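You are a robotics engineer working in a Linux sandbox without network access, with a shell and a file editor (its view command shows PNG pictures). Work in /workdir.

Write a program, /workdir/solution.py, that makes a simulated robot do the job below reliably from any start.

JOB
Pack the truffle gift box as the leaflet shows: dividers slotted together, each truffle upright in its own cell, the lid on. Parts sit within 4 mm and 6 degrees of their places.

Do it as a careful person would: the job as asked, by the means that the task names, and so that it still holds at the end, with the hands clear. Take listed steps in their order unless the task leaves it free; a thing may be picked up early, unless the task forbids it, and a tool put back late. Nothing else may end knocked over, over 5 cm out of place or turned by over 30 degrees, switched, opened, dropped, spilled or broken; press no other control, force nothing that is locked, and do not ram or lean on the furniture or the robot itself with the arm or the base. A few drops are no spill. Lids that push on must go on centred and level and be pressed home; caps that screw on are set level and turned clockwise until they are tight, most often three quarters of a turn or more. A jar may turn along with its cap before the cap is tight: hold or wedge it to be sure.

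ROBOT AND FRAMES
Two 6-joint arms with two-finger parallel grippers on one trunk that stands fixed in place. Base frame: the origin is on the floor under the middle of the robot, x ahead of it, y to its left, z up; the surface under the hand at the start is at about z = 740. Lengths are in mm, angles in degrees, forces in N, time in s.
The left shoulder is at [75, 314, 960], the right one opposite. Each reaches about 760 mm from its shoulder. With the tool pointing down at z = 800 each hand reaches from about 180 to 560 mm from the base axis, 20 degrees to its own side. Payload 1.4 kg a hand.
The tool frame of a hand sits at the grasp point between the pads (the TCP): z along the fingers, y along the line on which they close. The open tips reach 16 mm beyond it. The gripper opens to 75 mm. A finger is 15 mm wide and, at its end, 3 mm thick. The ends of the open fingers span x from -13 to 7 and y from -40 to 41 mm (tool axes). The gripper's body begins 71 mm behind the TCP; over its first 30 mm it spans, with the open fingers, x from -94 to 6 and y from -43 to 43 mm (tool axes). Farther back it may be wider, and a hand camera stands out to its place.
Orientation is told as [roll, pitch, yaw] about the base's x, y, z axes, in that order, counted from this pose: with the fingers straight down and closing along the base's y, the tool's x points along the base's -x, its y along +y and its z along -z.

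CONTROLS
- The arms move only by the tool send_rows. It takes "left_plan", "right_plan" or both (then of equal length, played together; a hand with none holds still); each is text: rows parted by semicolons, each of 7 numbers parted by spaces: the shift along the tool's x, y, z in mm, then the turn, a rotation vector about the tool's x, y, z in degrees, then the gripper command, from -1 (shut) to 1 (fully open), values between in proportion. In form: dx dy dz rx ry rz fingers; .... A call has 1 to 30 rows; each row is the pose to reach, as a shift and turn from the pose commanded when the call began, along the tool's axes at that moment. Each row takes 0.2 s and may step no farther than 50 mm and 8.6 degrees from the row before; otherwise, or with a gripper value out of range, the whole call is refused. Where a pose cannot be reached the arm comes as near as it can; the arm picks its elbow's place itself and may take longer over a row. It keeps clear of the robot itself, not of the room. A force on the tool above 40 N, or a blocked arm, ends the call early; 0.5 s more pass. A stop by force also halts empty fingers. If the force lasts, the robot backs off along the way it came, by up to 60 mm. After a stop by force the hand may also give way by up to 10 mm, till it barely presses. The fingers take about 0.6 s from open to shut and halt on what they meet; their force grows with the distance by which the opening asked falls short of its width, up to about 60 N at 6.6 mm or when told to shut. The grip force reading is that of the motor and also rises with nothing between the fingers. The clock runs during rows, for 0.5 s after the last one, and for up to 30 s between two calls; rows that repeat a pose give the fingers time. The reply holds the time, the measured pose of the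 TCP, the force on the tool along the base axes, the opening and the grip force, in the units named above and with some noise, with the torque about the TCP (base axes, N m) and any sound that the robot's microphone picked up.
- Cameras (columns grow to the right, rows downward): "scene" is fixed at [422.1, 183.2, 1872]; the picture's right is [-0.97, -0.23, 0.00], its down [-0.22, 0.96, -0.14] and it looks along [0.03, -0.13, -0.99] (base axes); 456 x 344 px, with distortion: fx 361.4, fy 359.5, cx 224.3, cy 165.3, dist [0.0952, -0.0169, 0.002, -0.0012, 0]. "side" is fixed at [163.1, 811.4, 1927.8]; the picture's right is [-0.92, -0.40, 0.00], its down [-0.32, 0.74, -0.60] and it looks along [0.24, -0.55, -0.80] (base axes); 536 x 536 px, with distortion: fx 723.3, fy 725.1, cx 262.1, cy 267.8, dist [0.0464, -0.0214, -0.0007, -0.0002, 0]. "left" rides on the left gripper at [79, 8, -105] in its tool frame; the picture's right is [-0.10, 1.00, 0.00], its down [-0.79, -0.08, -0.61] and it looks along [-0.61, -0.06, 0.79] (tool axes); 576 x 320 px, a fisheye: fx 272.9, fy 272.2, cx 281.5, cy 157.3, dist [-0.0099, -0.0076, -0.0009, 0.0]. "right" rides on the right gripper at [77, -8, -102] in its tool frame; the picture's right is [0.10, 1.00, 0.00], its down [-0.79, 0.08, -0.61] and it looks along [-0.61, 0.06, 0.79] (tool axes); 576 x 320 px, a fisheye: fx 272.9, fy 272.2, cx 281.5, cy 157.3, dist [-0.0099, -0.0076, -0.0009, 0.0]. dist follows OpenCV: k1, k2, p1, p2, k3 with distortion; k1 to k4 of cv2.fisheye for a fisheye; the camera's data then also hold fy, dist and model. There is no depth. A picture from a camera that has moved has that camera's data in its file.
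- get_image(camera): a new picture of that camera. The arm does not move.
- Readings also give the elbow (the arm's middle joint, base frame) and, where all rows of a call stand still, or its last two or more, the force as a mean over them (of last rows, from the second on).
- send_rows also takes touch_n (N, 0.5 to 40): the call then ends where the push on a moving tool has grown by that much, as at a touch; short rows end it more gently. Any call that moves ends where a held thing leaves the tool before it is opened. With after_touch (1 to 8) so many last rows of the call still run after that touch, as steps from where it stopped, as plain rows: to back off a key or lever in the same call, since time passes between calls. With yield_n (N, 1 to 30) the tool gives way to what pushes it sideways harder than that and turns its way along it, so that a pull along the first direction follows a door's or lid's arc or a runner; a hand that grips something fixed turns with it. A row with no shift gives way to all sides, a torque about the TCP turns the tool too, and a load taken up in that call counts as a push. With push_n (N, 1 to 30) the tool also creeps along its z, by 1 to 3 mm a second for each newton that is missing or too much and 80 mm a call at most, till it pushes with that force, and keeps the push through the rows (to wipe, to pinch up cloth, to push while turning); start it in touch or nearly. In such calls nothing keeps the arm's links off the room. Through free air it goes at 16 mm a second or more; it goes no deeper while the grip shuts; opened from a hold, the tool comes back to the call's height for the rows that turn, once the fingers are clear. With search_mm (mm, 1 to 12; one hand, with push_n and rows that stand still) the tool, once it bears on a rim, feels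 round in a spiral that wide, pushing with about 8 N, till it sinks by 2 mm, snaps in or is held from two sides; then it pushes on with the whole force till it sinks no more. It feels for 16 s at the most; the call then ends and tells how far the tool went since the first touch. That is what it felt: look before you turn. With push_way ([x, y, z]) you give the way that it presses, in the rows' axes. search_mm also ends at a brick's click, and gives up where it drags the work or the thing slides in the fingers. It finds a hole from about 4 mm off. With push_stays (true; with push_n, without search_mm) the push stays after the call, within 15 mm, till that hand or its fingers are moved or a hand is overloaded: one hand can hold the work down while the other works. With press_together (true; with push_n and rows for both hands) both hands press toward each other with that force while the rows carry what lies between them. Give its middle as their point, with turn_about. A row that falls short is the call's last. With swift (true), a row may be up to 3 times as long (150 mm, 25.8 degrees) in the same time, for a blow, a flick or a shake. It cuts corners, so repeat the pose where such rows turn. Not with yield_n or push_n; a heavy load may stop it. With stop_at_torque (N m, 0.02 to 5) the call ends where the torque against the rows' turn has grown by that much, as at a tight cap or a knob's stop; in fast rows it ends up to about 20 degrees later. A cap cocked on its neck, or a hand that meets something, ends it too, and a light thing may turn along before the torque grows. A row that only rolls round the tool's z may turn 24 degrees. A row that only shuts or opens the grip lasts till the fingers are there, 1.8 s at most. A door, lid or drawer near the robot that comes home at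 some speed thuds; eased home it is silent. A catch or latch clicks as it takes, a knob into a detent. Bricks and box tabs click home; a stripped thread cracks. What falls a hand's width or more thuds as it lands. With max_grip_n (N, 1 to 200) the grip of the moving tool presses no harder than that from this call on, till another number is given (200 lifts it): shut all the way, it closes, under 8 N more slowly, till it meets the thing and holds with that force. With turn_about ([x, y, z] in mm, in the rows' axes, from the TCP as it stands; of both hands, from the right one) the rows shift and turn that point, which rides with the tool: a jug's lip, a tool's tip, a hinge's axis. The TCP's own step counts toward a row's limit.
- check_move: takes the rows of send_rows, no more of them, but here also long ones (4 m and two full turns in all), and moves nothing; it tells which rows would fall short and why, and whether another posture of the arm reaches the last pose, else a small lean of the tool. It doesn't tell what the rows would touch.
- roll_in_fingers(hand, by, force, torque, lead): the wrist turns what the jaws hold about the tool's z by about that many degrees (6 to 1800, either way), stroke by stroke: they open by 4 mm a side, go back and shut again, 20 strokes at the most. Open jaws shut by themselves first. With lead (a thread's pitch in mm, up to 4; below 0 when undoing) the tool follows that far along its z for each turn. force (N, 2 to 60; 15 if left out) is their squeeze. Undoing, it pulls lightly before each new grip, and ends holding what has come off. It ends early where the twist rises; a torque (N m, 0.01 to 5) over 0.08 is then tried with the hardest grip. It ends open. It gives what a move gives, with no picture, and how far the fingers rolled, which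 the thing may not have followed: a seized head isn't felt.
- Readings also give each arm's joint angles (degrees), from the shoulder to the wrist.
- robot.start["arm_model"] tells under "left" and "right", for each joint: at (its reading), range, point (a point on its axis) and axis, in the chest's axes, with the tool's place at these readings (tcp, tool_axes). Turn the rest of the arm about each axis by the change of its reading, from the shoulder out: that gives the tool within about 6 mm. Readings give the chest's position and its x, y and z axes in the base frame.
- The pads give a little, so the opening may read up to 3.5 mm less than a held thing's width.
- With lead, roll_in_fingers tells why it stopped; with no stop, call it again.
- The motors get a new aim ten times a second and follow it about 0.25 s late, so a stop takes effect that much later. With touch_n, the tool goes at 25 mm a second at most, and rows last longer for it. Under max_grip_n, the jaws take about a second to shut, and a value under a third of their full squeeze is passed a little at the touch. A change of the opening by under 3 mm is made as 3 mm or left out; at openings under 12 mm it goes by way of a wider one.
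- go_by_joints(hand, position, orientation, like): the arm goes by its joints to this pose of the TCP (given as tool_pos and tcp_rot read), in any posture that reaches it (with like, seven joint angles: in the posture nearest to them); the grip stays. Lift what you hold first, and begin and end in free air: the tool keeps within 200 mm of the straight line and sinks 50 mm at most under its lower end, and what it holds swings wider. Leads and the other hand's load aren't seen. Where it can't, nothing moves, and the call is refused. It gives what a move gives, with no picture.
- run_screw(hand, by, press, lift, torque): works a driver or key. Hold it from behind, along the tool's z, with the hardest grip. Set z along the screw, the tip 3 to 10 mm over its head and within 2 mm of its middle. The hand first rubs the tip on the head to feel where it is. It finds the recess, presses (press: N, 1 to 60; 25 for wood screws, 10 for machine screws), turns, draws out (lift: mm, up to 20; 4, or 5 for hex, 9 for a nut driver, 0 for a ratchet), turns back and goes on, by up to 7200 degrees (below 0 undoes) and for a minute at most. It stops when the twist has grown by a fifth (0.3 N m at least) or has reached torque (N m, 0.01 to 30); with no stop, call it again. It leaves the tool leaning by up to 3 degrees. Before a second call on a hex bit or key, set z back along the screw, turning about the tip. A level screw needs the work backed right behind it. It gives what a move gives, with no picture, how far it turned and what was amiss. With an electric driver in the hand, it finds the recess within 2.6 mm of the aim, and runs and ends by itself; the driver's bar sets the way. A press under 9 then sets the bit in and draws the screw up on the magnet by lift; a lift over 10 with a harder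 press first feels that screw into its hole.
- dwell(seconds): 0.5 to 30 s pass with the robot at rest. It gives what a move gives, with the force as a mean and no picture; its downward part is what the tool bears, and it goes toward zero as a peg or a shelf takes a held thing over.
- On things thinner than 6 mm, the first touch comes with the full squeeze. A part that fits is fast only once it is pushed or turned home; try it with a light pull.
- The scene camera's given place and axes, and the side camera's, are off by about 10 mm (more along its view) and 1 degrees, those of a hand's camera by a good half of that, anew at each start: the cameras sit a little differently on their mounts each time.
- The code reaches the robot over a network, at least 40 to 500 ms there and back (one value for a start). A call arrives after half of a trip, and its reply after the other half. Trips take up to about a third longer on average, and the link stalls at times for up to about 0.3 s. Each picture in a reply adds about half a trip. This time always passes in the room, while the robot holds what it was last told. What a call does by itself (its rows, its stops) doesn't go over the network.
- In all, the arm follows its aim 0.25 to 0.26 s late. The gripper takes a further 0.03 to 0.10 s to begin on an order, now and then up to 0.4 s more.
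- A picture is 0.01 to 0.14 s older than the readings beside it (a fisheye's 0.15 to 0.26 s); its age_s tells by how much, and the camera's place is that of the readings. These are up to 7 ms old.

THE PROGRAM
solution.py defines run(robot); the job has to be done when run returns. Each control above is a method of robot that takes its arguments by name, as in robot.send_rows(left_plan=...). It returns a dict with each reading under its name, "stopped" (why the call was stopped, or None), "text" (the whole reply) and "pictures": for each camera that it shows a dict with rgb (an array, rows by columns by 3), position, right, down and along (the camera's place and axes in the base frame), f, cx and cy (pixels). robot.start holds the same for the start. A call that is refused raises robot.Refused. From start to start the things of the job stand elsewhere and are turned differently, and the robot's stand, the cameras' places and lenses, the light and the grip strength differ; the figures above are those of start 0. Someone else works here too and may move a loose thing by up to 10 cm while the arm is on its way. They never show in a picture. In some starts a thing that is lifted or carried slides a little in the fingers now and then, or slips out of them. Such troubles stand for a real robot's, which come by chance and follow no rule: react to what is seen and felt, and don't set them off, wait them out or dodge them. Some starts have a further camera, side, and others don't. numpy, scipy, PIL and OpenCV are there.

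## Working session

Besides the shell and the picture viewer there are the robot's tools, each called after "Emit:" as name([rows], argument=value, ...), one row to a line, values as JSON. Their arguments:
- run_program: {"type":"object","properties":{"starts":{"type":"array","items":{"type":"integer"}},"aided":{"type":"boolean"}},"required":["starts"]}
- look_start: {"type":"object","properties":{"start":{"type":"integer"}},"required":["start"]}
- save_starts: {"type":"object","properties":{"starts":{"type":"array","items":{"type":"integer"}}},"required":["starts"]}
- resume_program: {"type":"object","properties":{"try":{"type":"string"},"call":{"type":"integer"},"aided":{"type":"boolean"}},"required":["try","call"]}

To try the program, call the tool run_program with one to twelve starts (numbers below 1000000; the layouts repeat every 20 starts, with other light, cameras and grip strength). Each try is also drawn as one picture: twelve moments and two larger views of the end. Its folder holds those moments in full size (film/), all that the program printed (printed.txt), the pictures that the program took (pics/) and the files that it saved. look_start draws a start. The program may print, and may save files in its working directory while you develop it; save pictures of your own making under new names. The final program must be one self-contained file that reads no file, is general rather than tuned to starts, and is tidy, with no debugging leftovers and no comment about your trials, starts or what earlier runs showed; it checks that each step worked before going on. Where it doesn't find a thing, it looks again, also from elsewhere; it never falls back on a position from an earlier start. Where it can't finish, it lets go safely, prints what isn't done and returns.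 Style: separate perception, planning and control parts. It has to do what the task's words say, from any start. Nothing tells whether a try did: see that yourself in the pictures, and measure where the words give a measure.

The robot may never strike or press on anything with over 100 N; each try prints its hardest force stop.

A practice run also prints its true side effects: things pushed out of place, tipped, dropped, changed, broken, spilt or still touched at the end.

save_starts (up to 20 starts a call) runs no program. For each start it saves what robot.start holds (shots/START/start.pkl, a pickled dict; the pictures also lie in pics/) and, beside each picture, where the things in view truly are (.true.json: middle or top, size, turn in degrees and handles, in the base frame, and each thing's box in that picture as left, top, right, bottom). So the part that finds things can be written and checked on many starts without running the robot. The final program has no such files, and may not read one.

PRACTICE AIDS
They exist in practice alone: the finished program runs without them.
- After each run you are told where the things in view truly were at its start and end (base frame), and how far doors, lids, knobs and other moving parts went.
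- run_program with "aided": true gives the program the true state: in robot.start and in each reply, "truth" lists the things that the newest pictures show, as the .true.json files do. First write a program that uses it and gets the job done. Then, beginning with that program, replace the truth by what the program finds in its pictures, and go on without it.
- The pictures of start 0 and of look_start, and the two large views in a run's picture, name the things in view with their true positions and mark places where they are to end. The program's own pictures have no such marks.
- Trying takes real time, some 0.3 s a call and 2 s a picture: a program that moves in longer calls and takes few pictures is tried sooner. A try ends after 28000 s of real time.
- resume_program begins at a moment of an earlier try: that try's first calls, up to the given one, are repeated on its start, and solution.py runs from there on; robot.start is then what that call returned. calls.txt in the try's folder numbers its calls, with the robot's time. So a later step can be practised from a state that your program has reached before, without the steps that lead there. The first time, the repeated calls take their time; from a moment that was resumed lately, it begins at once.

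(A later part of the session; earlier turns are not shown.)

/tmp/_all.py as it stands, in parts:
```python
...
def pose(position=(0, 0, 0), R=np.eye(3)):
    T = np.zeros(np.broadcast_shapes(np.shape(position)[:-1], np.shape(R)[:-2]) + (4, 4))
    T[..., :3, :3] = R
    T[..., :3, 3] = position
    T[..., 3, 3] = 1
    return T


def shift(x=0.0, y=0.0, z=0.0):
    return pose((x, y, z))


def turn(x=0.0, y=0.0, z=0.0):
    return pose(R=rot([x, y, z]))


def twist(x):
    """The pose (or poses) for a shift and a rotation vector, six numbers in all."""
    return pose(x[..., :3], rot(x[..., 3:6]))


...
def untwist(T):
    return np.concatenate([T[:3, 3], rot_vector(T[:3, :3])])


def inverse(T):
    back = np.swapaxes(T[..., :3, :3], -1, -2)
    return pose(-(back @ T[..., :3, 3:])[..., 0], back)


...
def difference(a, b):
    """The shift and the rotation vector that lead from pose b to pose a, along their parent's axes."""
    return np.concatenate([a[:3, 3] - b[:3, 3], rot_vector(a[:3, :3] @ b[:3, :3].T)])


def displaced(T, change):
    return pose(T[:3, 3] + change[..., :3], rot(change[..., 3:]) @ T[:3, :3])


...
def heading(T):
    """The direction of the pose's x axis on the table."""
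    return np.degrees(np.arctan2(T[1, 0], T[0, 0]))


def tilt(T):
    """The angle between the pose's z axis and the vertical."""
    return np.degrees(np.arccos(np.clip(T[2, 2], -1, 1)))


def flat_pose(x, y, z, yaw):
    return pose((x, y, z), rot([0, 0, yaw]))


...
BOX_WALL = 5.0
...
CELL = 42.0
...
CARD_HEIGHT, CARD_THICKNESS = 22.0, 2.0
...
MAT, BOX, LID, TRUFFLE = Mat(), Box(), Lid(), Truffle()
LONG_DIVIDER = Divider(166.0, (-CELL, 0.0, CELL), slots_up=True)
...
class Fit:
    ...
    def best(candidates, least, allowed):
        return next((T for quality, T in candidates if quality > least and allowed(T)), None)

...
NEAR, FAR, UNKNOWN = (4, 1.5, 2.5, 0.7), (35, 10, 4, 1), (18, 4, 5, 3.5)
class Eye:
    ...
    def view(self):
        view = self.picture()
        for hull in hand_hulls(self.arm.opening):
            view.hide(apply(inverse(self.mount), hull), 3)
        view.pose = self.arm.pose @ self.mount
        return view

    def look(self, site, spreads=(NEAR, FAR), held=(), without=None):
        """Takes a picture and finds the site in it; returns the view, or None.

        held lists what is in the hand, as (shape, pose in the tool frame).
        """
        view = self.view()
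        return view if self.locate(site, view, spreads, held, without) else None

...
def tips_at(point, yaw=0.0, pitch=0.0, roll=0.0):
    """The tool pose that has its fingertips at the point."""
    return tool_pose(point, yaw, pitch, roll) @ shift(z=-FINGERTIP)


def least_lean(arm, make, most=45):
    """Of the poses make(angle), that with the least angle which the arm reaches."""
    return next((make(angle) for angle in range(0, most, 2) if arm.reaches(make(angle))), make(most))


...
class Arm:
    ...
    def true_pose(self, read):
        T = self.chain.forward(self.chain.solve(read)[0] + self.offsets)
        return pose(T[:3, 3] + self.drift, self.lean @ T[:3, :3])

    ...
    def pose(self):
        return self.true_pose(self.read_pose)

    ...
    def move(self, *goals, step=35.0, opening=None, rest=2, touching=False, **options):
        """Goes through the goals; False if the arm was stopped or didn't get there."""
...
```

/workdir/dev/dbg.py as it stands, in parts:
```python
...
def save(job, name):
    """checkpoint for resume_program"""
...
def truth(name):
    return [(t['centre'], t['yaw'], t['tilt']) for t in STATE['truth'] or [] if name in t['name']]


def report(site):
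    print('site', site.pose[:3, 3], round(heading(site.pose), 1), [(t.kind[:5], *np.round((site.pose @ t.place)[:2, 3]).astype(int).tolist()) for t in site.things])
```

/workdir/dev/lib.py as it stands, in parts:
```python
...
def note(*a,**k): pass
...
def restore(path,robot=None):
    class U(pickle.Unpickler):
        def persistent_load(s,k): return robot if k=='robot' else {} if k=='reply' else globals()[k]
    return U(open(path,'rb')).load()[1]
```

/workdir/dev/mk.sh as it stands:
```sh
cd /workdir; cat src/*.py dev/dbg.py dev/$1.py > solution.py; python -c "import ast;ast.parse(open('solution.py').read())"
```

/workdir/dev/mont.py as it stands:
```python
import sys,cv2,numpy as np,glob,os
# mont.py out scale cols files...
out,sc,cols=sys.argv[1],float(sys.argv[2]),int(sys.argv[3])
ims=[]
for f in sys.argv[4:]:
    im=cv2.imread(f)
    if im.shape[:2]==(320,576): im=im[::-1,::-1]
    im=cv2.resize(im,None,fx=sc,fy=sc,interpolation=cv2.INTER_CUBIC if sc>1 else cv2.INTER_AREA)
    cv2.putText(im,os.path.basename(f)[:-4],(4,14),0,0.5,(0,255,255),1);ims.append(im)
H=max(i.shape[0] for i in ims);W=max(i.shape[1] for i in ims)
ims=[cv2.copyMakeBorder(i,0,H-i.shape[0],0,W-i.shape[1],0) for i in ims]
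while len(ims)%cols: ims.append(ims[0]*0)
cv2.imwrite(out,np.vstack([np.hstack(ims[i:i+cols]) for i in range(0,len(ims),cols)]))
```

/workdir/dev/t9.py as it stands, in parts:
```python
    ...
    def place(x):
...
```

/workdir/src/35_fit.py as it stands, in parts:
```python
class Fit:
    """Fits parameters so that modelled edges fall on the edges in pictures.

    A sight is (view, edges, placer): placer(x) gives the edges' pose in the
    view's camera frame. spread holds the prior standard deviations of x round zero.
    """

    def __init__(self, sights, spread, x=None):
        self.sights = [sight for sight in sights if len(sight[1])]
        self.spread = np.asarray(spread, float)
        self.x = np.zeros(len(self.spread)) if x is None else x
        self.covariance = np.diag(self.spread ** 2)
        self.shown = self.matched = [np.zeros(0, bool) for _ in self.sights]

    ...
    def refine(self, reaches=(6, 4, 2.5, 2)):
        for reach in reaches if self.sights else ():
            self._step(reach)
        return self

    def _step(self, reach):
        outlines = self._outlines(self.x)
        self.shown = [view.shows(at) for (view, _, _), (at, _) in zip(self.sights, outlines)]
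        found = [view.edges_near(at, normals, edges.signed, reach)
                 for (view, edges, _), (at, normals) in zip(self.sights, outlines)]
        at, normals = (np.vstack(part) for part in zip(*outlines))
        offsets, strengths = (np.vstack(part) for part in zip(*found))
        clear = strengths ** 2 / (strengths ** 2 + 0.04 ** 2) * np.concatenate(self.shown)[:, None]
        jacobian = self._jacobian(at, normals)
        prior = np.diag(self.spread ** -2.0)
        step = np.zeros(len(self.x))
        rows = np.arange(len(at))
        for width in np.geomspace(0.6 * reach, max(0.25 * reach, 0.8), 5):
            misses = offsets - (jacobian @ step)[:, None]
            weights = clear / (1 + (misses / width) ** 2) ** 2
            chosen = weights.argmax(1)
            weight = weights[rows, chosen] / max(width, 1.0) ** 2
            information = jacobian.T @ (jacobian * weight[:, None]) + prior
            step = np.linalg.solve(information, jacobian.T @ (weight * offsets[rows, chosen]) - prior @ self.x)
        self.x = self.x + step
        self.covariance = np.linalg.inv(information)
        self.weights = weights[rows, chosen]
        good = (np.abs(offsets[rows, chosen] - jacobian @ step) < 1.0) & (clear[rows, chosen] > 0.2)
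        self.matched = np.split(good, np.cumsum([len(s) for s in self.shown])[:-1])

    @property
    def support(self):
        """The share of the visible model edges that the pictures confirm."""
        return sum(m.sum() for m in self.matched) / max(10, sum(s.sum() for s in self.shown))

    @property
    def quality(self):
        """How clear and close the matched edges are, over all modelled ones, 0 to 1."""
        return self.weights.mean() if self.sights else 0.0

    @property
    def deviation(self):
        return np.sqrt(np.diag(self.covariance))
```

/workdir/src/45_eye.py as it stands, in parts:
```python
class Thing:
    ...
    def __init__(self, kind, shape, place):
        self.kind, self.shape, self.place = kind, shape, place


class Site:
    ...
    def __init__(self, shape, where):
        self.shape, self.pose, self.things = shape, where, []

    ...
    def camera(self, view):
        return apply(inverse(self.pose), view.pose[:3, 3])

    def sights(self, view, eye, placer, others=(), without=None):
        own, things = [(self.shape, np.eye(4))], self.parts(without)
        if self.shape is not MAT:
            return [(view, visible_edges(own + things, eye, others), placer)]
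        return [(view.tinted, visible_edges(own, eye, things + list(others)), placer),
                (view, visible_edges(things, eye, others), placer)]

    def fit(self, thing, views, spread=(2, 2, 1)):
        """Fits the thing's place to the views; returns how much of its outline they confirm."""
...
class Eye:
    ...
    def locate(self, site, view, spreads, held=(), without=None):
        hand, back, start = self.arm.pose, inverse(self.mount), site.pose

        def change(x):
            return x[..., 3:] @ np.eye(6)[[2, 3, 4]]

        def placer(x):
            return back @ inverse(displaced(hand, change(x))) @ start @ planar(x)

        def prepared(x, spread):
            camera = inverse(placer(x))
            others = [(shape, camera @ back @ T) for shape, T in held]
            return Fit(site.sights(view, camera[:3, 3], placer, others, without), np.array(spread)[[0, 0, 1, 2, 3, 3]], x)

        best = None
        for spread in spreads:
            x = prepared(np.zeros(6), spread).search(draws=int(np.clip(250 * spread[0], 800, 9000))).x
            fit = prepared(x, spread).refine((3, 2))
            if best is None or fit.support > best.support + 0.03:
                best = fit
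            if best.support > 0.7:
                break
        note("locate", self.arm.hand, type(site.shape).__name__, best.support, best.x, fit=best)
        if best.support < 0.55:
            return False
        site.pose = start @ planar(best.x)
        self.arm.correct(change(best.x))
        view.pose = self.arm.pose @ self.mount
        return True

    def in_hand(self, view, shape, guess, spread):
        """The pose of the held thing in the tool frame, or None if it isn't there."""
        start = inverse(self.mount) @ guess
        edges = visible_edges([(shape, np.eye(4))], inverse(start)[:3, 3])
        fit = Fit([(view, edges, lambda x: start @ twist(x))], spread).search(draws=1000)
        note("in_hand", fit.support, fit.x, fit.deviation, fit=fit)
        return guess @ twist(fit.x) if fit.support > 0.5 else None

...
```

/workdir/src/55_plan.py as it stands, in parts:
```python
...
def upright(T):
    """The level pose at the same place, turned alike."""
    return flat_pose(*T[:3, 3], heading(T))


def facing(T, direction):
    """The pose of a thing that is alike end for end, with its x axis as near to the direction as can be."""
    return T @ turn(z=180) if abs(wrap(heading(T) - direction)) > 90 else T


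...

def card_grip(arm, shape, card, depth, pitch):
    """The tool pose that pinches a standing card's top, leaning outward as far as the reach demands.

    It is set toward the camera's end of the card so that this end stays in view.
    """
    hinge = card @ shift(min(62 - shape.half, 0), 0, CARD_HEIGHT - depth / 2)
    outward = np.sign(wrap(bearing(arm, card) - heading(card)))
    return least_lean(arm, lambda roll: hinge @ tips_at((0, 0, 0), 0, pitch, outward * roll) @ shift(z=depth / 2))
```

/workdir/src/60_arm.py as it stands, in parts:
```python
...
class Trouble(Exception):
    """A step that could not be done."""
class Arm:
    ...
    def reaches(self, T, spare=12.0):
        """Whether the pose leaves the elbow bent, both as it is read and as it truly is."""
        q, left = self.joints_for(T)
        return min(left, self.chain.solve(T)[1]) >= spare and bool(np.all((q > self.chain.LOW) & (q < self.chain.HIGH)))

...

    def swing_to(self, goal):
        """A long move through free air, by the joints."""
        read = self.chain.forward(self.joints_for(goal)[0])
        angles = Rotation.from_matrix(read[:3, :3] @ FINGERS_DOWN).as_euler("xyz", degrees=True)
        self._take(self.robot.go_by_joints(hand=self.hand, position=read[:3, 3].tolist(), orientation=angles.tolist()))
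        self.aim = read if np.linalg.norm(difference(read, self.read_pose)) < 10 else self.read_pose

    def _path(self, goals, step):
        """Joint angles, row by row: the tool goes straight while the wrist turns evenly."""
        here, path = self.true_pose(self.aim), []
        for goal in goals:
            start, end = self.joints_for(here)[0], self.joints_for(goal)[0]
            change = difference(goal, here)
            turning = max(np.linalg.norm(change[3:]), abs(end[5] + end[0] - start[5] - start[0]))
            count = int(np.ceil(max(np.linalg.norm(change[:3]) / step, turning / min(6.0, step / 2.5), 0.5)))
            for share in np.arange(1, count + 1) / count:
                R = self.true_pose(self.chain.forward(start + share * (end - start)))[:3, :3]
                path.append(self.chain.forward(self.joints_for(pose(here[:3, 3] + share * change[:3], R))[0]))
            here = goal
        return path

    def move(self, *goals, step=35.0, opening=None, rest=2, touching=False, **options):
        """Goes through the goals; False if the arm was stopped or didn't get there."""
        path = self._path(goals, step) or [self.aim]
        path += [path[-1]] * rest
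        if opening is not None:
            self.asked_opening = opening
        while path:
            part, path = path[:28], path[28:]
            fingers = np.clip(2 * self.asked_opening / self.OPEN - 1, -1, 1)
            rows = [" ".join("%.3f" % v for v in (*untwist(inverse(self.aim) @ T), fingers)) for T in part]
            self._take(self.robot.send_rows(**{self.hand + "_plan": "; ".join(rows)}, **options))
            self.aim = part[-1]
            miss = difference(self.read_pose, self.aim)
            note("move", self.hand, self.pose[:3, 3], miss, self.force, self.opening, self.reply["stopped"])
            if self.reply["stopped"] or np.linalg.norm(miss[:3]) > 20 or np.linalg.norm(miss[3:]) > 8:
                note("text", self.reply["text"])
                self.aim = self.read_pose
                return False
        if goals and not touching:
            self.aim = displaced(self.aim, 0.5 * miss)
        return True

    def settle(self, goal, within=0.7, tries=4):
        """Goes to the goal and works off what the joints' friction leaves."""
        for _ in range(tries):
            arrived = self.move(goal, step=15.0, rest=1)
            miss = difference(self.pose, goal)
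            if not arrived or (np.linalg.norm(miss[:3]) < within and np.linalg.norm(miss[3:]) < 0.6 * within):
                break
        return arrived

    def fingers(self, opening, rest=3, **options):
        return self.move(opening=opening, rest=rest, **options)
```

```bash
cd /workdir; tail -2 runs/009_start13/notes.txt | cut -c1-150; cat > dev/e6.py <<'E'


def main(robot):
    job = restore(robot, '/workdir/runs/008_start13/cp_a.pkl'); L, R = job.arms
    arm = L; eye = job.eyes[L]; mat = job.mats[L]; mat.things = mat.things[:-1]
    t = min((t for t in mat.things if t.kind == 'long divider'), key=lambda t: (mat.pose @ t.place)[0, 3])
    spot = shift(t.place[0, 3] - 24, t.place[1, 3], 8)
    grip = inverse(mat.pose) @ least_lean(arm, lambda p: mat.pose @ spot @ tips_at((0, 0, 0), 0, p))
    for h in (70, 30):
        arm.move(shift(z=h) @ mat.pose @ grip, opening=60); eye.look(mat, (NEAR,))
    arm.move(shift(z=1) @ mat.pose @ grip, step=15)
    way = (arm.aim[:3, :3].T @ (0, 0, -1)).tolist()
    arm.move(rest=5, push_n=15, push_way=way); print(arm.force, arm.reply['text'][:300])
    arm.move(shift(-18) @ arm.true_pose(arm.aim), step=3, touching=True, push_n=15, push_way=way); eye.view()
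    print(arm.pose[:3, 3], arm.force, truth('long'))
    arm.move(shift(z=50) @ arm.pose); eye.look(mat); report(mat)
    spot = shift(t.place[0, 3] + 16, t.place[1, 3], 16)
    grip = inverse(mat.pose) @ least_lean(arm, lambda p: mat.pose @ spot @ tips_at((0, 0, 0), 0, p)); print(tilt(grip @ turn(x=180)))
    arm.move(shift(z=30) @ mat.pose @ grip, opening=45); eye.look(mat, (NEAR,))
    arm.move(mat.pose @ grip, step=15)
    for k in range(3):
        arm.move(shift(-50, -3) @ arm.true_pose(arm.aim), step=10); eye.view()
        print(arm.pose[:3, 3], arm.force, truth('long'))
    arm.move(shift(8) @ arm.pose, shift(8, 0, 50) @ arm.pose); mat.pose = shift(-145, -9) @ mat.pose
    eye.look(mat); report(mat); save(job, 'b')
E
sh dev/mk.sh e6
```

```text
  76   36 move left [474.48 337.09 812.62] [-17.04  -1.31  -4.1   -0.21   5.09  -0.31] [-0.4 -0.1 -2.1] 59.80 None
  77   38 locate left Mat 0.47 [149.52  10.96  -0.07   0.5    0.17  -0.13]
```

Emit:
resume_program(try="runs/008_start13", call=61, aided=true)

```text
start 13: the program ran to its end; ended at 117 s after 21 calls; force stops 0; side effects: none; picture: runs/010_start13/film.png
truly, at the start (base frame, mm): gift box middle [558.0, 17.0, 759.0], turned -55.0 degrees; long divider middle [658.0, 350.0, 759.0], turned -90.0 degrees; long divider middle [698.0, 350.0, 759.0], turned -90.0 degrees; short divider middle [448.0, -275.0, 759.0], turned -90.0 degrees; short divider middle [483.0, -275.0, 759.0], turned -90.0 degrees; short divider middle [518.0, -275.0, 759.0], turned -90.0 degrees; carob truffle middle [468.0, 437.0, 763.0], turned -90.0 degrees; carob truffle middle [468.0, 379.0, 763.0], turned -90.0 degrees; carob truffle middle [468.0, 321.0, 763.0], turned -90.0 degrees;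 carob truffle middle [468.0, 263.0, 763.0], turned -90.0 degrees; coconut truffle middle [528.0, 437.0, 763.0], turned -90.0 degrees; coconut truffle middle [528.0, 379.0, 763.0], turned -90.0 degrees; coconut truffle middle [528.0, 321.0, 763.0], turned -90.0 degrees; coconut truffle middle [528.0, 263.0, 763.0], turned -90.0 degrees; raspberry truffle middle [588.0, 437.0, 763.0], turned -90.0 degrees; raspberry truffle middle [588.0, 379.0, 763.0], turned -90.0 degrees
truly, at the end (base frame, mm): gift box middle [408.0, 16.0, 759.0], turned -88.0 degrees; long divider middle [537.0, 339.0, 759.0], turned -91.0 degrees; long divider middle [577.0, 339.0, 759.0], turned -91.0 degrees; short divider middle [448.0, -275.0, 759.0], turned -90.0 degrees; short divider middle [483.0, -275.0, 759.0], turned -90.0 degrees; short divider middle [518.0, -275.0, 759.0], turned -90.0 degrees; carob truffle middle [348.0, 428.0, 763.0], turned -91.0 degrees; carob truffle middle [348.0, 370.0, 763.0], turned -91.0 degrees; carob truffle middle [347.0, 312.0, 763.0], turned -91.0 degrees; carob truffle middle [347.0, 254.0, 763.0], turned -90.0 degrees; coconut truffle middle [408.0, 428.0, 763.0], turned -91.0 degrees; coconut truffle middle [408.0, 369.0, 763.0], turned -91.0 degrees; coconut truffle middle [407.0, 311.0, 763.0], turned -91.0 degrees; coconut truffle middle [406.0, 253.0, 763.0], turned -90.0 degrees; raspberry truffle middle [468.0, 427.0, 763.0], turned -91.0 degrees; raspberry truffle middle [467.0, 369.0, 763.0], turned -91.0 degrees
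[-2.3 -0.7 16.8] t: 100.1
left_tool_pos: [626.6, 350.1, 762.8]
left_tcp_rot: [3.0, -24.6, -1.1]
left_ft_force: [-2.3, -0.7, 16.8]
left_mean force: [-4.57, -0.45, 14.82]
left_wrist_torque: [0.02, 0.15, 0.04]
left_gripper_width: 59.8
left_grip_force: 0.0
left_joint angles: [-4.5, 67.4, 0.0, 50.6, 37.3, 90.7, -5.0]
lef
[628.98 346.76 763.53] [-0.2 -0.6 15.9] [([658.0, 350.0, 759.0], -90.0, 0), ([698.0, 350.0, 759.0], -90.0, 0)]
site [589.53 346.47 740.  ] 0.6 [('long ', 664, 347), ('long ', 704, 347), ('carob', 473, 432), ('carob', 475, 258), ('carob', 474, 373), ('carob', 475, 315), ('raspb', 593, 375), ('raspb', 594, 317), ('raspb', 595, 259), ('cocon', 535, 259), ('cocon', 534, 375), ('cocon', 535, 316), ('cocon', 535, 432)]
34.00000000000006
[635.42 341.73 780.04] [ 6.6 -0.1 -1.4] [([629.0, 347.0, 759.0], -90.0, 6), ([670.0, 347.0, 759.0], -90.0, 0)]
[587.88 338.4  782.45] [ 7.7  0.5 -1.8] [([584.0, 343.0, 759.0], -90.0, 6), ([625.0, 343.0, 759.0], -90.0, 0)]
[537.99 335.38 784.67] [ 6.8  0.6 -1.1] [([536.0, 339.0, 759.0], -91.0, 6), ([577.0, 339.0, 759.0], -91.0, 0)]
site [470.29 337.12 740.  ] -0.3 [('long ', 544, 337), ('long ', 585, 336), ('carob', 355, 424), ('carob', 354, 250), ('carob', 356, 366), ('carob', 355, 308), ('raspb', 474, 366), ('raspb', 475, 308), ('raspb', 474, 250), ('cocon', 415, 250), ('cocon', 416, 366), ('cocon', 415, 308), ('cocon', 417, 423)]
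checkpoint b call 82
```

```bash
cd /workdir; cut -c1-150 runs/009_start13/notes.txt; echo; cut -c1-150 runs/010_start13/notes.txt; echo; sed -n '14,40p' runs/008_start13/notes.txt | grep -v -e peak -e colour -e 'fit tr' | cut -c1-150;  tail -32 runs/008_start13/notes.txt | grep -e move -e locate -e 'fit l' -e in_hand| cut -c1-150
```

```text
  62   10 move left [632.71 346.62 835.21] [ 2.41  1.12  2.65  0.27 -0.41  0.67] [-9.2 -0.8  0.3] 59.80 None
  63   11 locate left Mat 0.68 [1.8  0.63 0.47 0.29 0.1  0.19]
  64   13 move left [631.01 347.51 792.83] [-1.07  1.03  0.23  0.29  0.4   0.27] [2.5 0.2 1.1] 59.80 None
  65   14 locate left Mat 0.64 [ 0.21 -0.06 -0.02 -0.11 -0.17 -0.24]
  66   15 move left [632.01 346.82 767.51] [-0.29  0.41  1.91  0.12 -0.04  0.19] [-4.6 -0.1  0.6] 59.80 None
  67   17 move left [632.01 346.62 765.81] [-0.29  0.21  3.21  0.02 -0.34  0.14] [4.2 0.2 7.9] 59.80 None
  68   19 move left [631.8  346.12 765.01] [-0.49 -0.29  5.41  0.02 -0.34  0.04] [ 2.2  0.1 10.7] 59.80 None
  69   21 move left [631.71 346.91 764.42] [-0.59  0.51  7.81 -0.07 -0.33  0.1 ] [ 1.6 -0.2 12.4] 59.80 None
  70   24 move left [603.28 344.51 765.41] [20.92  1.11  9.01  0.02 -5.24  0.09] [7.4 0.2 3.9] 59.80 None
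  70   24 text t: 104.2
left_tool_pos: [599.2, 348.3, 765.1]
left_tcp_rot: [3.2, -29.6, -1.1]
left_ft_force: [7.4, 0.2, 3.9]
left_mean force: [7.42, 0.11, 3.16]
left_wrist_torque: [-0.01, -0.04, 0.06]
left_gripper_width: 59.8
left_grip_force: 0.0
left_joint angles: [-4.6, 55.0, 0.0, 76.2, 19.1, 90.3, -4.9]
left_elbow: [295.0, 318.9, 1112.0]
right_tool_pos: [278.4, -304.2, 869.3]
right_tcp_rot: [-0.2, 2.0, 0.2]
right_ft_force: [0.1, -0.6, -0.3]
right_mean force: [0.49, -0.12, -0.28]
right_wrist_torque: [0.0, 0.0, -0.01]
right_gripper_width: 74.9
right_grip_force: 0.1
right_joint angles: [-0.7, 5.7, 0.0, 125.1, 51.2, 90.3, -1.0]
right_elbow: [105.9, -301.1, 1222.9]
left joints allow a turn about the tool's z of: [110.0, -120.0]
chest position: [-0.0, -0.0, 960.0]
chest axes: [[1.0, 0.0, 0.0], [0.0, 1.0, 0.0001], [0.0, -0.0001, 1.0]]
  72   29 move left [548.96 341.11 765.88] [-4.29 -0.41  0.4   0.04  1.5  -0.7 ] [5.9 0.4 2.1] 59.80 None
  74   34 move left [491.55 338.09 766.27] [-11.67  -0.41   0.71   0.     3.29  -1.05] [ 4.2 -0.9 -0.1] 59.80 None
  76   36 move left [474.48 337.09 812.62] [-17.04  -1.31  -4.1   -0.21   5.09  -0.31] [-0.4 -0.1 -2.1] 59.80 None
  77   38 locate left Mat 0.47 [149.52  10.96  -0.07   0.5    0.17  -0.13]

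  62    2 move left [632.61 346.52 835.21] [ 2.31  1.02  2.65  0.27 -0.41  0.67] [-9.1 -0.5 -0.3] 59.80 None
  63    3 locate left Mat 0.68 [1.77 0.61 0.48 0.58 0.06 0.22]
  64    4 move left [632.12 347.81 795.21] [0.06 1.34 2.62 0.25 0.13 0.25] [ 0.6 -0.2  1.4] 59.80 None
  65    5 locate left Mat 0.67 [-0.26 -0.01  0.15 -0.37 -0.28  0.33]
  66    7 move left [630.91 346.71 766.16] [-0.87  0.14  2.51 -0.21  0.27 -0.08] [-1.7 -0.5  5.5] 59.80 None
  67    9 move left [630.6  346.32 763.37] [-0.73 -0.33 -1.55 -0.1   0.23 -0.14] [-2.3 -0.7 16.8] 59.80 None
  68   12 move left [628.97 346.61 763.29] [15.58 -0.04 -1.44  0.01 -3.67 -0.06] [-0.2 -0.6 15.9] 59.80 None
  70   14 move left [629.67 347.01 791.11] [  0.69   0.25 -22.44  -0.12   0.17  -0.02] [-0.4 -0.3 -3.3] 59.80 None
  70   14 text t: 103.8
left_tool_pos: [625.6, 350.8, 790.7]
left_tcp_rot: [3.1, -28.4, -1.1]
left_ft_force: [-0.4, -0.3, -3.3]
left_mean force: [0.84, -0.11, -1.62]
left_wrist_torque: [-0.03, -0.04, 0.0]
left_gripper_width: 59.8
left_grip_force: 0.0
left_joint angles: [-4.6, 60.1, 0.0, 59.6, 31.8, 90.4, -5.0]
left_elbow: [307.9, 320.0, 1092.2]
right_tool_pos: [278.2, -304.5, 869.2]
right_tcp_rot: [-0.2, 2.0, 0.2]
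right_ft_force: [1.0, -1.1, -0.9]
right_mean force: [0.46, -0.02, -0.17]
right_wrist_torque: [0.0, 0.01, 0.01]
right_gripper_width: 74.9
right_grip_force: 0.1
right_joint angles: [-0.7, 5.7, 0.0, 125.1, 51.2, 90.3, -1.0]
right_elbow: [106.0, -301.1, 1223.0]
left joints allow a turn about the tool's z of: [110.0, -120.0]
chest position: [-0.0, -0.0, 960.0]
chest axes: [[1.0, 0.0, 0.0], [0.0, 1.0, 0.0], [0.0, 0.0, 1.0]]
  71   16 locate left Mat 0.63 [ 1.27  0.16 -0.02 -1.12  0.11 -0.34]
  72   17 move left [670.77 347.93 804.77] [ 0.15  0.82  5.54  0.28 -0.47 -0.14] [-6.1  0.1  0.9] 45.10 None
  73   18 locate left Mat 0.64 [-0.53 -3.34  0.08  0.32  0.12  0.34]
  74   20 move left [669.24 344.64 773.49] [-0.88  0.77  4.25  0.23 -0.42 -0.33] [2.4 1.6 1.9] 45.10 None
  75   24 move left [635.34 341.35 779.8 ] [15.57  0.08  8.63  0.33 -4.12  0.18] [ 6.6 -0.1 -1.4] 45.10 None
  77   28 move left [587.55 338.25 782.39] [ 9.99 -0.06  6.92  0.16 -2.36 -0.01] [ 7.7  0.5 -1.8] 45.10 None
  79   32 move left [537.95 335.05 784.59] [ 5.4  -0.23  5.66  0.08 -1.18 -0.  ] [ 6.8  0.6 -1.1] 45.10 None
  81   34 move left [534.15 334.64 825.27] [-11.74  -0.73  -9.59  -0.29   3.98   0.04] [-0.1  0.4 -1.3] 45.10 None
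  82   36 locate left Mat 0.61 [26.28  2.7  -0.92  0.43  0.25 -0.99]

  62   73 move left [654.05 367.97 853.51] [-2.41  1.48 -0.72  0.02  0.48  0.41] [ 7.2 -0.4 -0.1] 14.00 None
  63   74 move left [657.3  368.08 813.66] [ 0.79  1.58  4.48  0.21 -0.42  0.17] [1.  0.4 1.9] 14.00 None
  64   75 locate left Mat 0.70 [ 1.46  1.38  0.79  0.1  -0.63  0.2 ]
  64   75 fit long divider 0.74 [1.67 0.2  0.1 ]
  65   77 move left [658.9  366.6  790.21] [ 1.08 -0.55  1.   -0.1  -0.38 -0.44] [1.3 0.8 0.6] 14.00 None
  66   78 locate left Mat 0.73 [ 0.37 -2.39 -0.27 -0.27  0.11  0.08]
  66   78 fit long divider 0.74 [-0.22  0.18  0.14]
  67   79 move left [659.46 364.31 779.24] [ 1.04 -0.34  0.03  0.11  0.09 -0.09] [-4.8 -0.2  1.9] 14.00 None
  68   80 move left [658.65 364.41 777.55] [ 0.24 -0.24 -1.67  0.11  0.29 -0.08] [4.  1.6 0.1] 14.00 None
  69   81 move left [658.06 365.5  776.25] [-0.36  0.86 -2.97  0.01  0.19  0.11] [ 6.5  0.3 -1.1] 14.00 None
  70   81 move left [658.06 364.91 777.05] [-0.36  0.26 -2.17  0.01  0.19  0.11] [ 6.5  0.2 -2.2] 14.00 None
  71   83 locate left Mat 0.69 [-0.14 -0.71 -0.2  -0.92  0.2   0.31]
  71   83 fit long divider 0.66 [-1.47  0.08  0.05]
  72   87 move left [657.47 364.7  776.53] [-0.78 -0.07 -0.68 -0.09 -0.2   0.04] [ 7.4  0.7 -0.2] 4.20 None
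  74   91 move left [657.56 364.4  778.63] [-0.68 -0.37 -2.58 -0.09 -0.1  -0.06] [-1.8  1.  -4.9] 4.20 None
  76   95 move left [657.45 363.61 780.44] [-0.78 -1.17 -4.78 -0.09 -0.   -0.05] [ 0.  -0.1 -5. ] 3.80 None
  78   99 move left [657.05 363.51 782.94] [-1.18 -1.27 -6.28 -0.09 -0.   -0.05] [ 2.5  0.7 -6.9] 3.80 None
  80  103 move left [656.14 364.41 785.05] [-2.08 -0.37 -4.18  0.01  0.4  -0.13] [ 2.6 -0.1 -3.4] 3.10 None
  81  105 move left [651.99 363.81 808.71] [-4.1  -0.6  -6.4  -0.1   0.9  -0.15] [ 3.   0.1 -3.9] 1.80 None
  82  106 in_hand 0.78 [-3.52 -0.27  0.36 -2.52 -0.41  0.46] [1.56 0.28 1.92 0.58 1.86 0.29]
```

```bash
cd /workdir; grep -h -i -E "short|reach|could not" runs/00[2-6]*/printed.txt | grep -v -i divider | cut -c1-260 | sort | uniq | head; python dev/mont.py /tmp/a.png 0.85 2 runs/008_start13/fit_064*locate* runs/008_start13/fit_071*locate* runs/008_start13/fit_082* runs/010_start13/fit_082*
```

```text
(no output)
```

View /tmp/a.png

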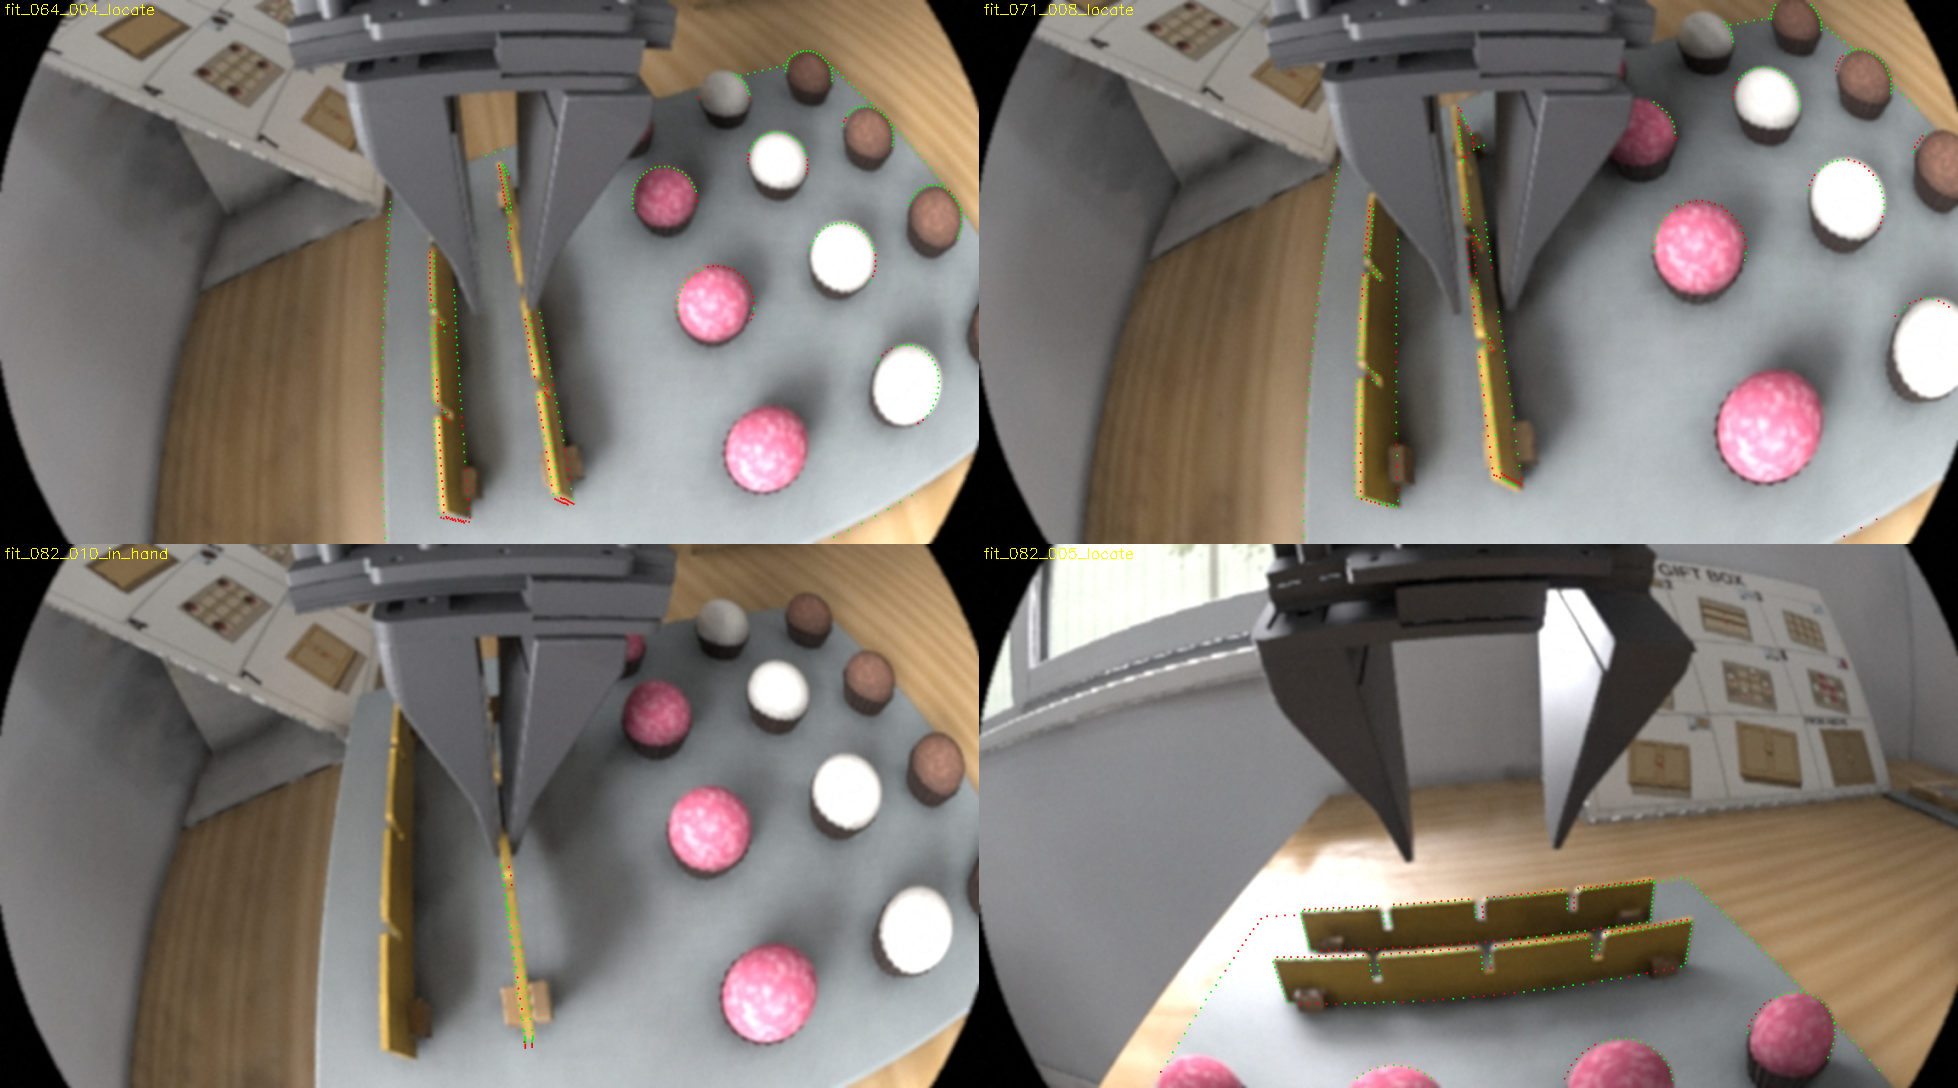

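```bash
cd /workdir; python - <<'E'
p='src/35_fit.py';s=open(p).read()
s=s.replace('''prior standard deviations of x round zero.
''','''prior standard deviations of x round zero;
    slack is how many pixels the model itself may be off.
''')
s=s.replace("def __init__(self, sights, spread, x=None):","def __init__(self, sights, spread, x=None, slack=1.0):").replace("        self.spread = np.asarray(spread, float)\n","        self.spread, self.slack = np.asarray(spread, float), slack\n")
s=s.replace("self._step(reach)","self._step(max(reach, 2 * self.slack))").replace("max(0.25 * reach, 0.8), 5)","max(0.25 * reach, 0.8 * self.slack), 5)").replace("jacobian @ step) < 1.0)","jacobian @ step) < self.slack)")
open(p,'w').write(s)
p='src/45_eye.py';s=open(p).read()
s=s.replace('''            return Fit(site.sights(view, camera[:3, 3], placer, others, without), np.array(spread)[[0, 0, 1, 2, 3, 3]], x)''','''            return Fit(site.sights(view, camera[:3, 3], placer, others, without), np.array(spread)[[0, 0, 1, 2, 3, 3]],
                       x, slack=1.75 if site.shape is MAT else 1.0)''')
s=s.replace("if best.support < 0.55:","if best.support < 0.52:").replace("if best.support > 0.7:","if best.support > 0.66:")
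open(p,'w').write(s)
p='src/60_arm.py';s=open(p).read()
a=s.index("            miss = difference(self.read_pose, self.aim)");b=s.index("    def settle")
s=s[:a]+'''            miss = difference(self.read_pose, self.aim)
            note("move", self.hand, self.pose[:3, 3], miss, self.force, self.opening, self.reply["stopped"])
            if self.reply["stopped"]:
                self.aim = self.read_pose
                return False
        if touching or not goals:
            return True
        short = np.linalg.norm(miss[:3])
        self.aim = displaced(self.aim, miss * (0.5 if short < 6 else 1.0))
        return short < 25

'''+s[b:]
s=s.replace('''        """Goes through the goals; False if the arm was stopped or didn't get there."""''','''        """Goes through the goals; False if the arm was stopped or didn't get there.

        A move that ends in free air also corrects the estimate of where the motors aim.
        """''')
s=s.replace('''    def swing_to(''','''    @property
    def goal(self):
        """Where the tool would be if nothing touched it."""
        return self.true_pose(self.aim)

    def swing_to(''').replace("here, path = self.true_pose(self.aim), []","here, path = self.goal, []")
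open(p,'w').write(s)
p='src/55_plan.py';s=open(p).read()
a=s.index("def card_grip")
s=s[:a]+'''def card_grip(card, along=0.0, depth=9.0, pitch=0.0, roll=0.0):
    """The tool pose whose fingers straddle a standing card's top."""
    return card @ shift(along, 0, CARD_HEIGHT - depth / 2) @ tips_at((0, 0, 0), 0, pitch, roll) @ shift(z=depth / 2)


def card_pinch(shape):
    """How a card is held, in its own frame; the end next to the camera stays in view."""
    return card_grip(np.eye(4), -CELL / 2) if shape is LONG_DIVIDER else card_grip(np.eye(4), pitch=12)


def card_places(shape):
    """Where the dividers go, in the box's frame."""
    if shape is LONG_DIVIDER:
        return [flat_pose(0, v, BOX_WALL, 0) for v in (CELL / 2, -CELL / 2)]
    return [flat_pose(u, 0, BOX_WALL, 90) for u in (0, CELL, -CELL)]
'''
open(p,'w').write(s)
E
cat >> src/70_job.py <<'E'

    def aim_at(self, arm, site, thing, grip, heights, opening):
        """Comes down over a thing, looking at each height; grip is the tool's pose in the thing's frame."""
        eye = self.eyes[arm]
        for height in heights:
            arm.move(shift(z=height) @ site.pose @ thing.place @ grip, opening=opening)
            view = eye.look(site)
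            if not view or site.fit(thing, [view], (3, 3, 1)) < 0.5:
                raise Trouble("lost sight of the " + thing.kind)

    def pull_tray(self, arm):
        """Draws the tray near by its nearest divider, till the hand can take the farthest upright."""
        tray = self.mats[arm]
        cards = sorted((thing for thing in tray.things if isinstance(thing.shape, Divider)), key=lambda t: (tray.pose @ t.place)[0, 3])
        for card in cards:
            card.place = inverse(tray.pose) @ facing(tray.pose @ card.place, -90 * arm.side)
        near, far = cards[0], cards[-1]
        way = next(way for way in range(0, 250, 10) if arm.reaches(shift(-way) @ tray.pose @ far.place @ card_pinch(far.shape), 25))
        if not way:
            return
        hook = least_lean(arm, lambda roll: card_grip(tray.pose @ near.place, depth=14, roll=roll * arm.side))
        hook = inverse(tray.pose @ near.place) @ hook
        self.aim_at(arm, tray, near, hook, (70, 25), 18)
        start = tray.pose @ near.place
        arm.move(start @ hook, step=15)
        end = card_grip(shift(-way - 18, -8 * arm.side) @ start, depth=14)
        arm.move(end, step=10, touching=True)
        arm.move(shift(6) @ card_grip(flat_pose(*arm.pose[:2, 3], start[2, 3], heading(start)), depth=14), step=10, touching=True)
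        tray.pose = shift(*(arm.pose[:2, 3] - start[:2, 3])) @ tray.pose
        arm.move(shift(z=45) @ arm.goal)

    def take_card(self, arm, site, card):
        """Takes a standing card; returns its pose in the tool frame."""
        grip = card_pinch(card.shape)
        self.aim_at(arm, site, card, grip, (45, 14), 14)
        arm.settle(site.pose @ card.place @ grip, within=1.2)
        x, _, z, _, pitch, _ = untwist(inverse(site.pose @ card.place) @ arm.pose @ inverse(grip))
        held = inverse(twist(np.array([x, 0, z, 0, pitch, 0])) @ grip)
        arm.fingers(0, rest=6, max_grip_n=30)
        arm.move(shift(z=12) @ arm.goal, step=4, rest=0, touching=True)
        arm.move(shift(z=45) @ arm.goal)
        site.things.remove(card)
        return self.eyes[arm].in_hand(self.eyes[arm].view(), card.shape, held, (1.5, 0.5, 0.5, 1, 0.4, 0.7))

    def set_card(self, arm, card, held, place):
        """Lowers the card askew between the walls, turns it straight, and slots it home."""
        eye, box = self.eyes[arm], self.box
        askew = 15 if card.shape is LONG_DIVIDER else 20

        def hand(height, yaw=0.0, along=0.0):
            return box.pose @ place @ shift(along, 0, height) @ turn(z=yaw) @ inverse(held)

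        def offset():
            if not eye.look(box, held=[(card.shape, held)]):
                raise Trouble("lost sight of the box")
            d = untwist(inverse(box.pose @ place) @ arm.pose @ held)
            note("offset", d, truth("box"), truth(card.kind))
            return d

        arm.move(hand(60, askew))
        offset()
        arm.move(hand(42, askew))
        offset()
        arm.move(hand(28, askew), hand(28), step=8, touching=True)
        for _ in range(3):
            d = offset()
            if abs(d[1]) + card.shape.half * abs(np.radians(d[5])) < 1.2:
                break
            arm.move(hand(27, along=d[0]) @ inverse(arm.pose) @ arm.goal, step=8, touching=True)
        arm.move(hand(13, along=d[0]) @ inverse(arm.pose) @ arm.goal, step=4, touching=True)
        d = offset()
        arm.move(shift(z=-d[2] - 3) @ arm.goal, step=4, touching=True)
        offset()
        arm.fingers(9)
        arm.move(shift(z=50) @ arm.goal)
        card.place = place
        box.things.append(card)
E
cat > dev/e6.py <<'E'


def main(robot):
    job = restore(robot, '/workdir/runs/008_start13/cp_a.pkl'); L, R = job.arms
    arm = L; eye = job.eyes[L]; mat = job.mats[L]; mat.things = mat.things[:-1]
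    job.pull_tray(L); eye.look(mat); print(truth('long')); save(job, 'pulled')
    for card, place in zip([t for t in mat.things if t.shape is LONG_DIVIDER], card_places(LONG_DIVIDER)):
        held = job.take_card(L, mat, card); print(truth('long'), (arm.pose @ held @ shift(z=11))[:3, 3])
        place = inverse(job.box.pose) @ facing(job.box.pose @ place, -90)
        job.set_card(L, card, held, place); eye.look(job.box); print(truth('long'), truth('box'))
    save(job, 'long')
E
sh dev/mk.sh e6
```

```text
(no output)
```

Emit:
resume_program(try="runs/008_start13", call=61, aided=true)

```text
start 13: the program ran to its end; ended at 178 s after 58 calls; force stops 0; side effects: none; picture: runs/011_start13/film.png
truly, at the start (base frame, mm): gift box middle [558.0, 17.0, 759.0], turned -55.0 degrees; long divider middle [658.0, 350.0, 759.0], turned -90.0 degrees; long divider middle [698.0, 350.0, 759.0], turned -90.0 degrees; short divider middle [448.0, -275.0, 759.0], turned -90.0 degrees; short divider middle [483.0, -275.0, 759.0], turned -90.0 degrees; short divider middle [518.0, -275.0, 759.0], turned -90.0 degrees; carob truffle middle [468.0, 437.0, 763.0], turned -90.0 degrees; carob truffle middle [468.0, 379.0, 763.0], turned -90.0 degrees; carob truffle middle [468.0, 321.0, 763.0], turned -90.0 degrees; carob truffle middle [468.0, 263.0, 763.0], turned -90.0 degrees; coconut truffle middle [528.0, 437.0, 763.0], turned -90.0 degrees; coconut truffle middle [528.0, 379.0, 763.0], turned -90.0 degrees; coconut truffle middle [528.0, 321.0, 763.0], turned -90.0 degrees; coconut truffle middle [528.0, 263.0, 763.0], turned -90.0 degrees; raspberry truffle middle [588.0, 437.0, 763.0], turned -90.0 degrees; raspberry truffle middle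 [588.0, 379.0, 763.0], turned -90.0 degrees
truly, at the end (base frame, mm): gift box middle [409.0, 17.0, 759.0], turned -88.0 degrees; long divider middle [390.0, 22.0, 773.0], turned -87.0 degrees; long divider middle [430.0, 19.0, 756.0], turned -88.0 degrees; short divider middle [448.0, -275.0, 759.0], turned -90.0 degrees; short divider middle [483.0, -275.0, 759.0], turned -90.0 degrees; short divider middle [518.0, -275.0, 759.0], turned -90.0 degrees; carob truffle middle [356.0, 436.0, 763.0], turned -92.0 degrees; carob truffle middle [354.0, 378.0, 763.0], turned -92.0 degrees; carob truffle middle [352.0, 320.0, 763.0], turned -92.0 degrees; carob truffle middle [350.0, 262.0, 763.0], turned -92.0 degrees; coconut truffle middle [416.0, 434.0, 763.0], turned -92.0 degrees; coconut truffle middle [414.0, 376.0, 763.0], turned -92.0 degrees; coconut truffle middle [412.0, 318.0, 763.0], turned -92.0 degrees; coconut truffle middle [410.0, 260.0, 763.0], turned -92.0 degrees; raspberry truffle middle [476.0, 432.0, 763.0], turned -92.0 degrees; raspberry truffle middle [474.0, 374.0, 763.0], turned -92.0 degrees
[([543.0, 342.0, 759.0], -92.0, 0), ([583.0, 341.0, 759.0], -92.0, 0)]
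checkpoint pulled call 70
[([542.0, 342.0, 811.0], -92.0, 0), ([583.0, 341.0, 759.0], -92.0, 0)] [545.93 336.63 812.82]
[([389.0, 21.0, 773.0], -87.0, 12), ([583.0, 341.0, 759.0], -92.0, 0)] [([409.0, 16.0, 759.0], -88.0, 0)]
[([389.0, 21.0, 773.0], -87.0, 12), ([584.0, 341.0, 819.0], -92.0, 0)] [587.92 335.17 816.6 ]
[([390.0, 22.0, 773.0], -87.0, 12), ([430.0, 19.0, 756.0], -88.0, 0)] [([409.0, 17.0, 759.0], -88.0, 0)]
checkpoint long call 119
```

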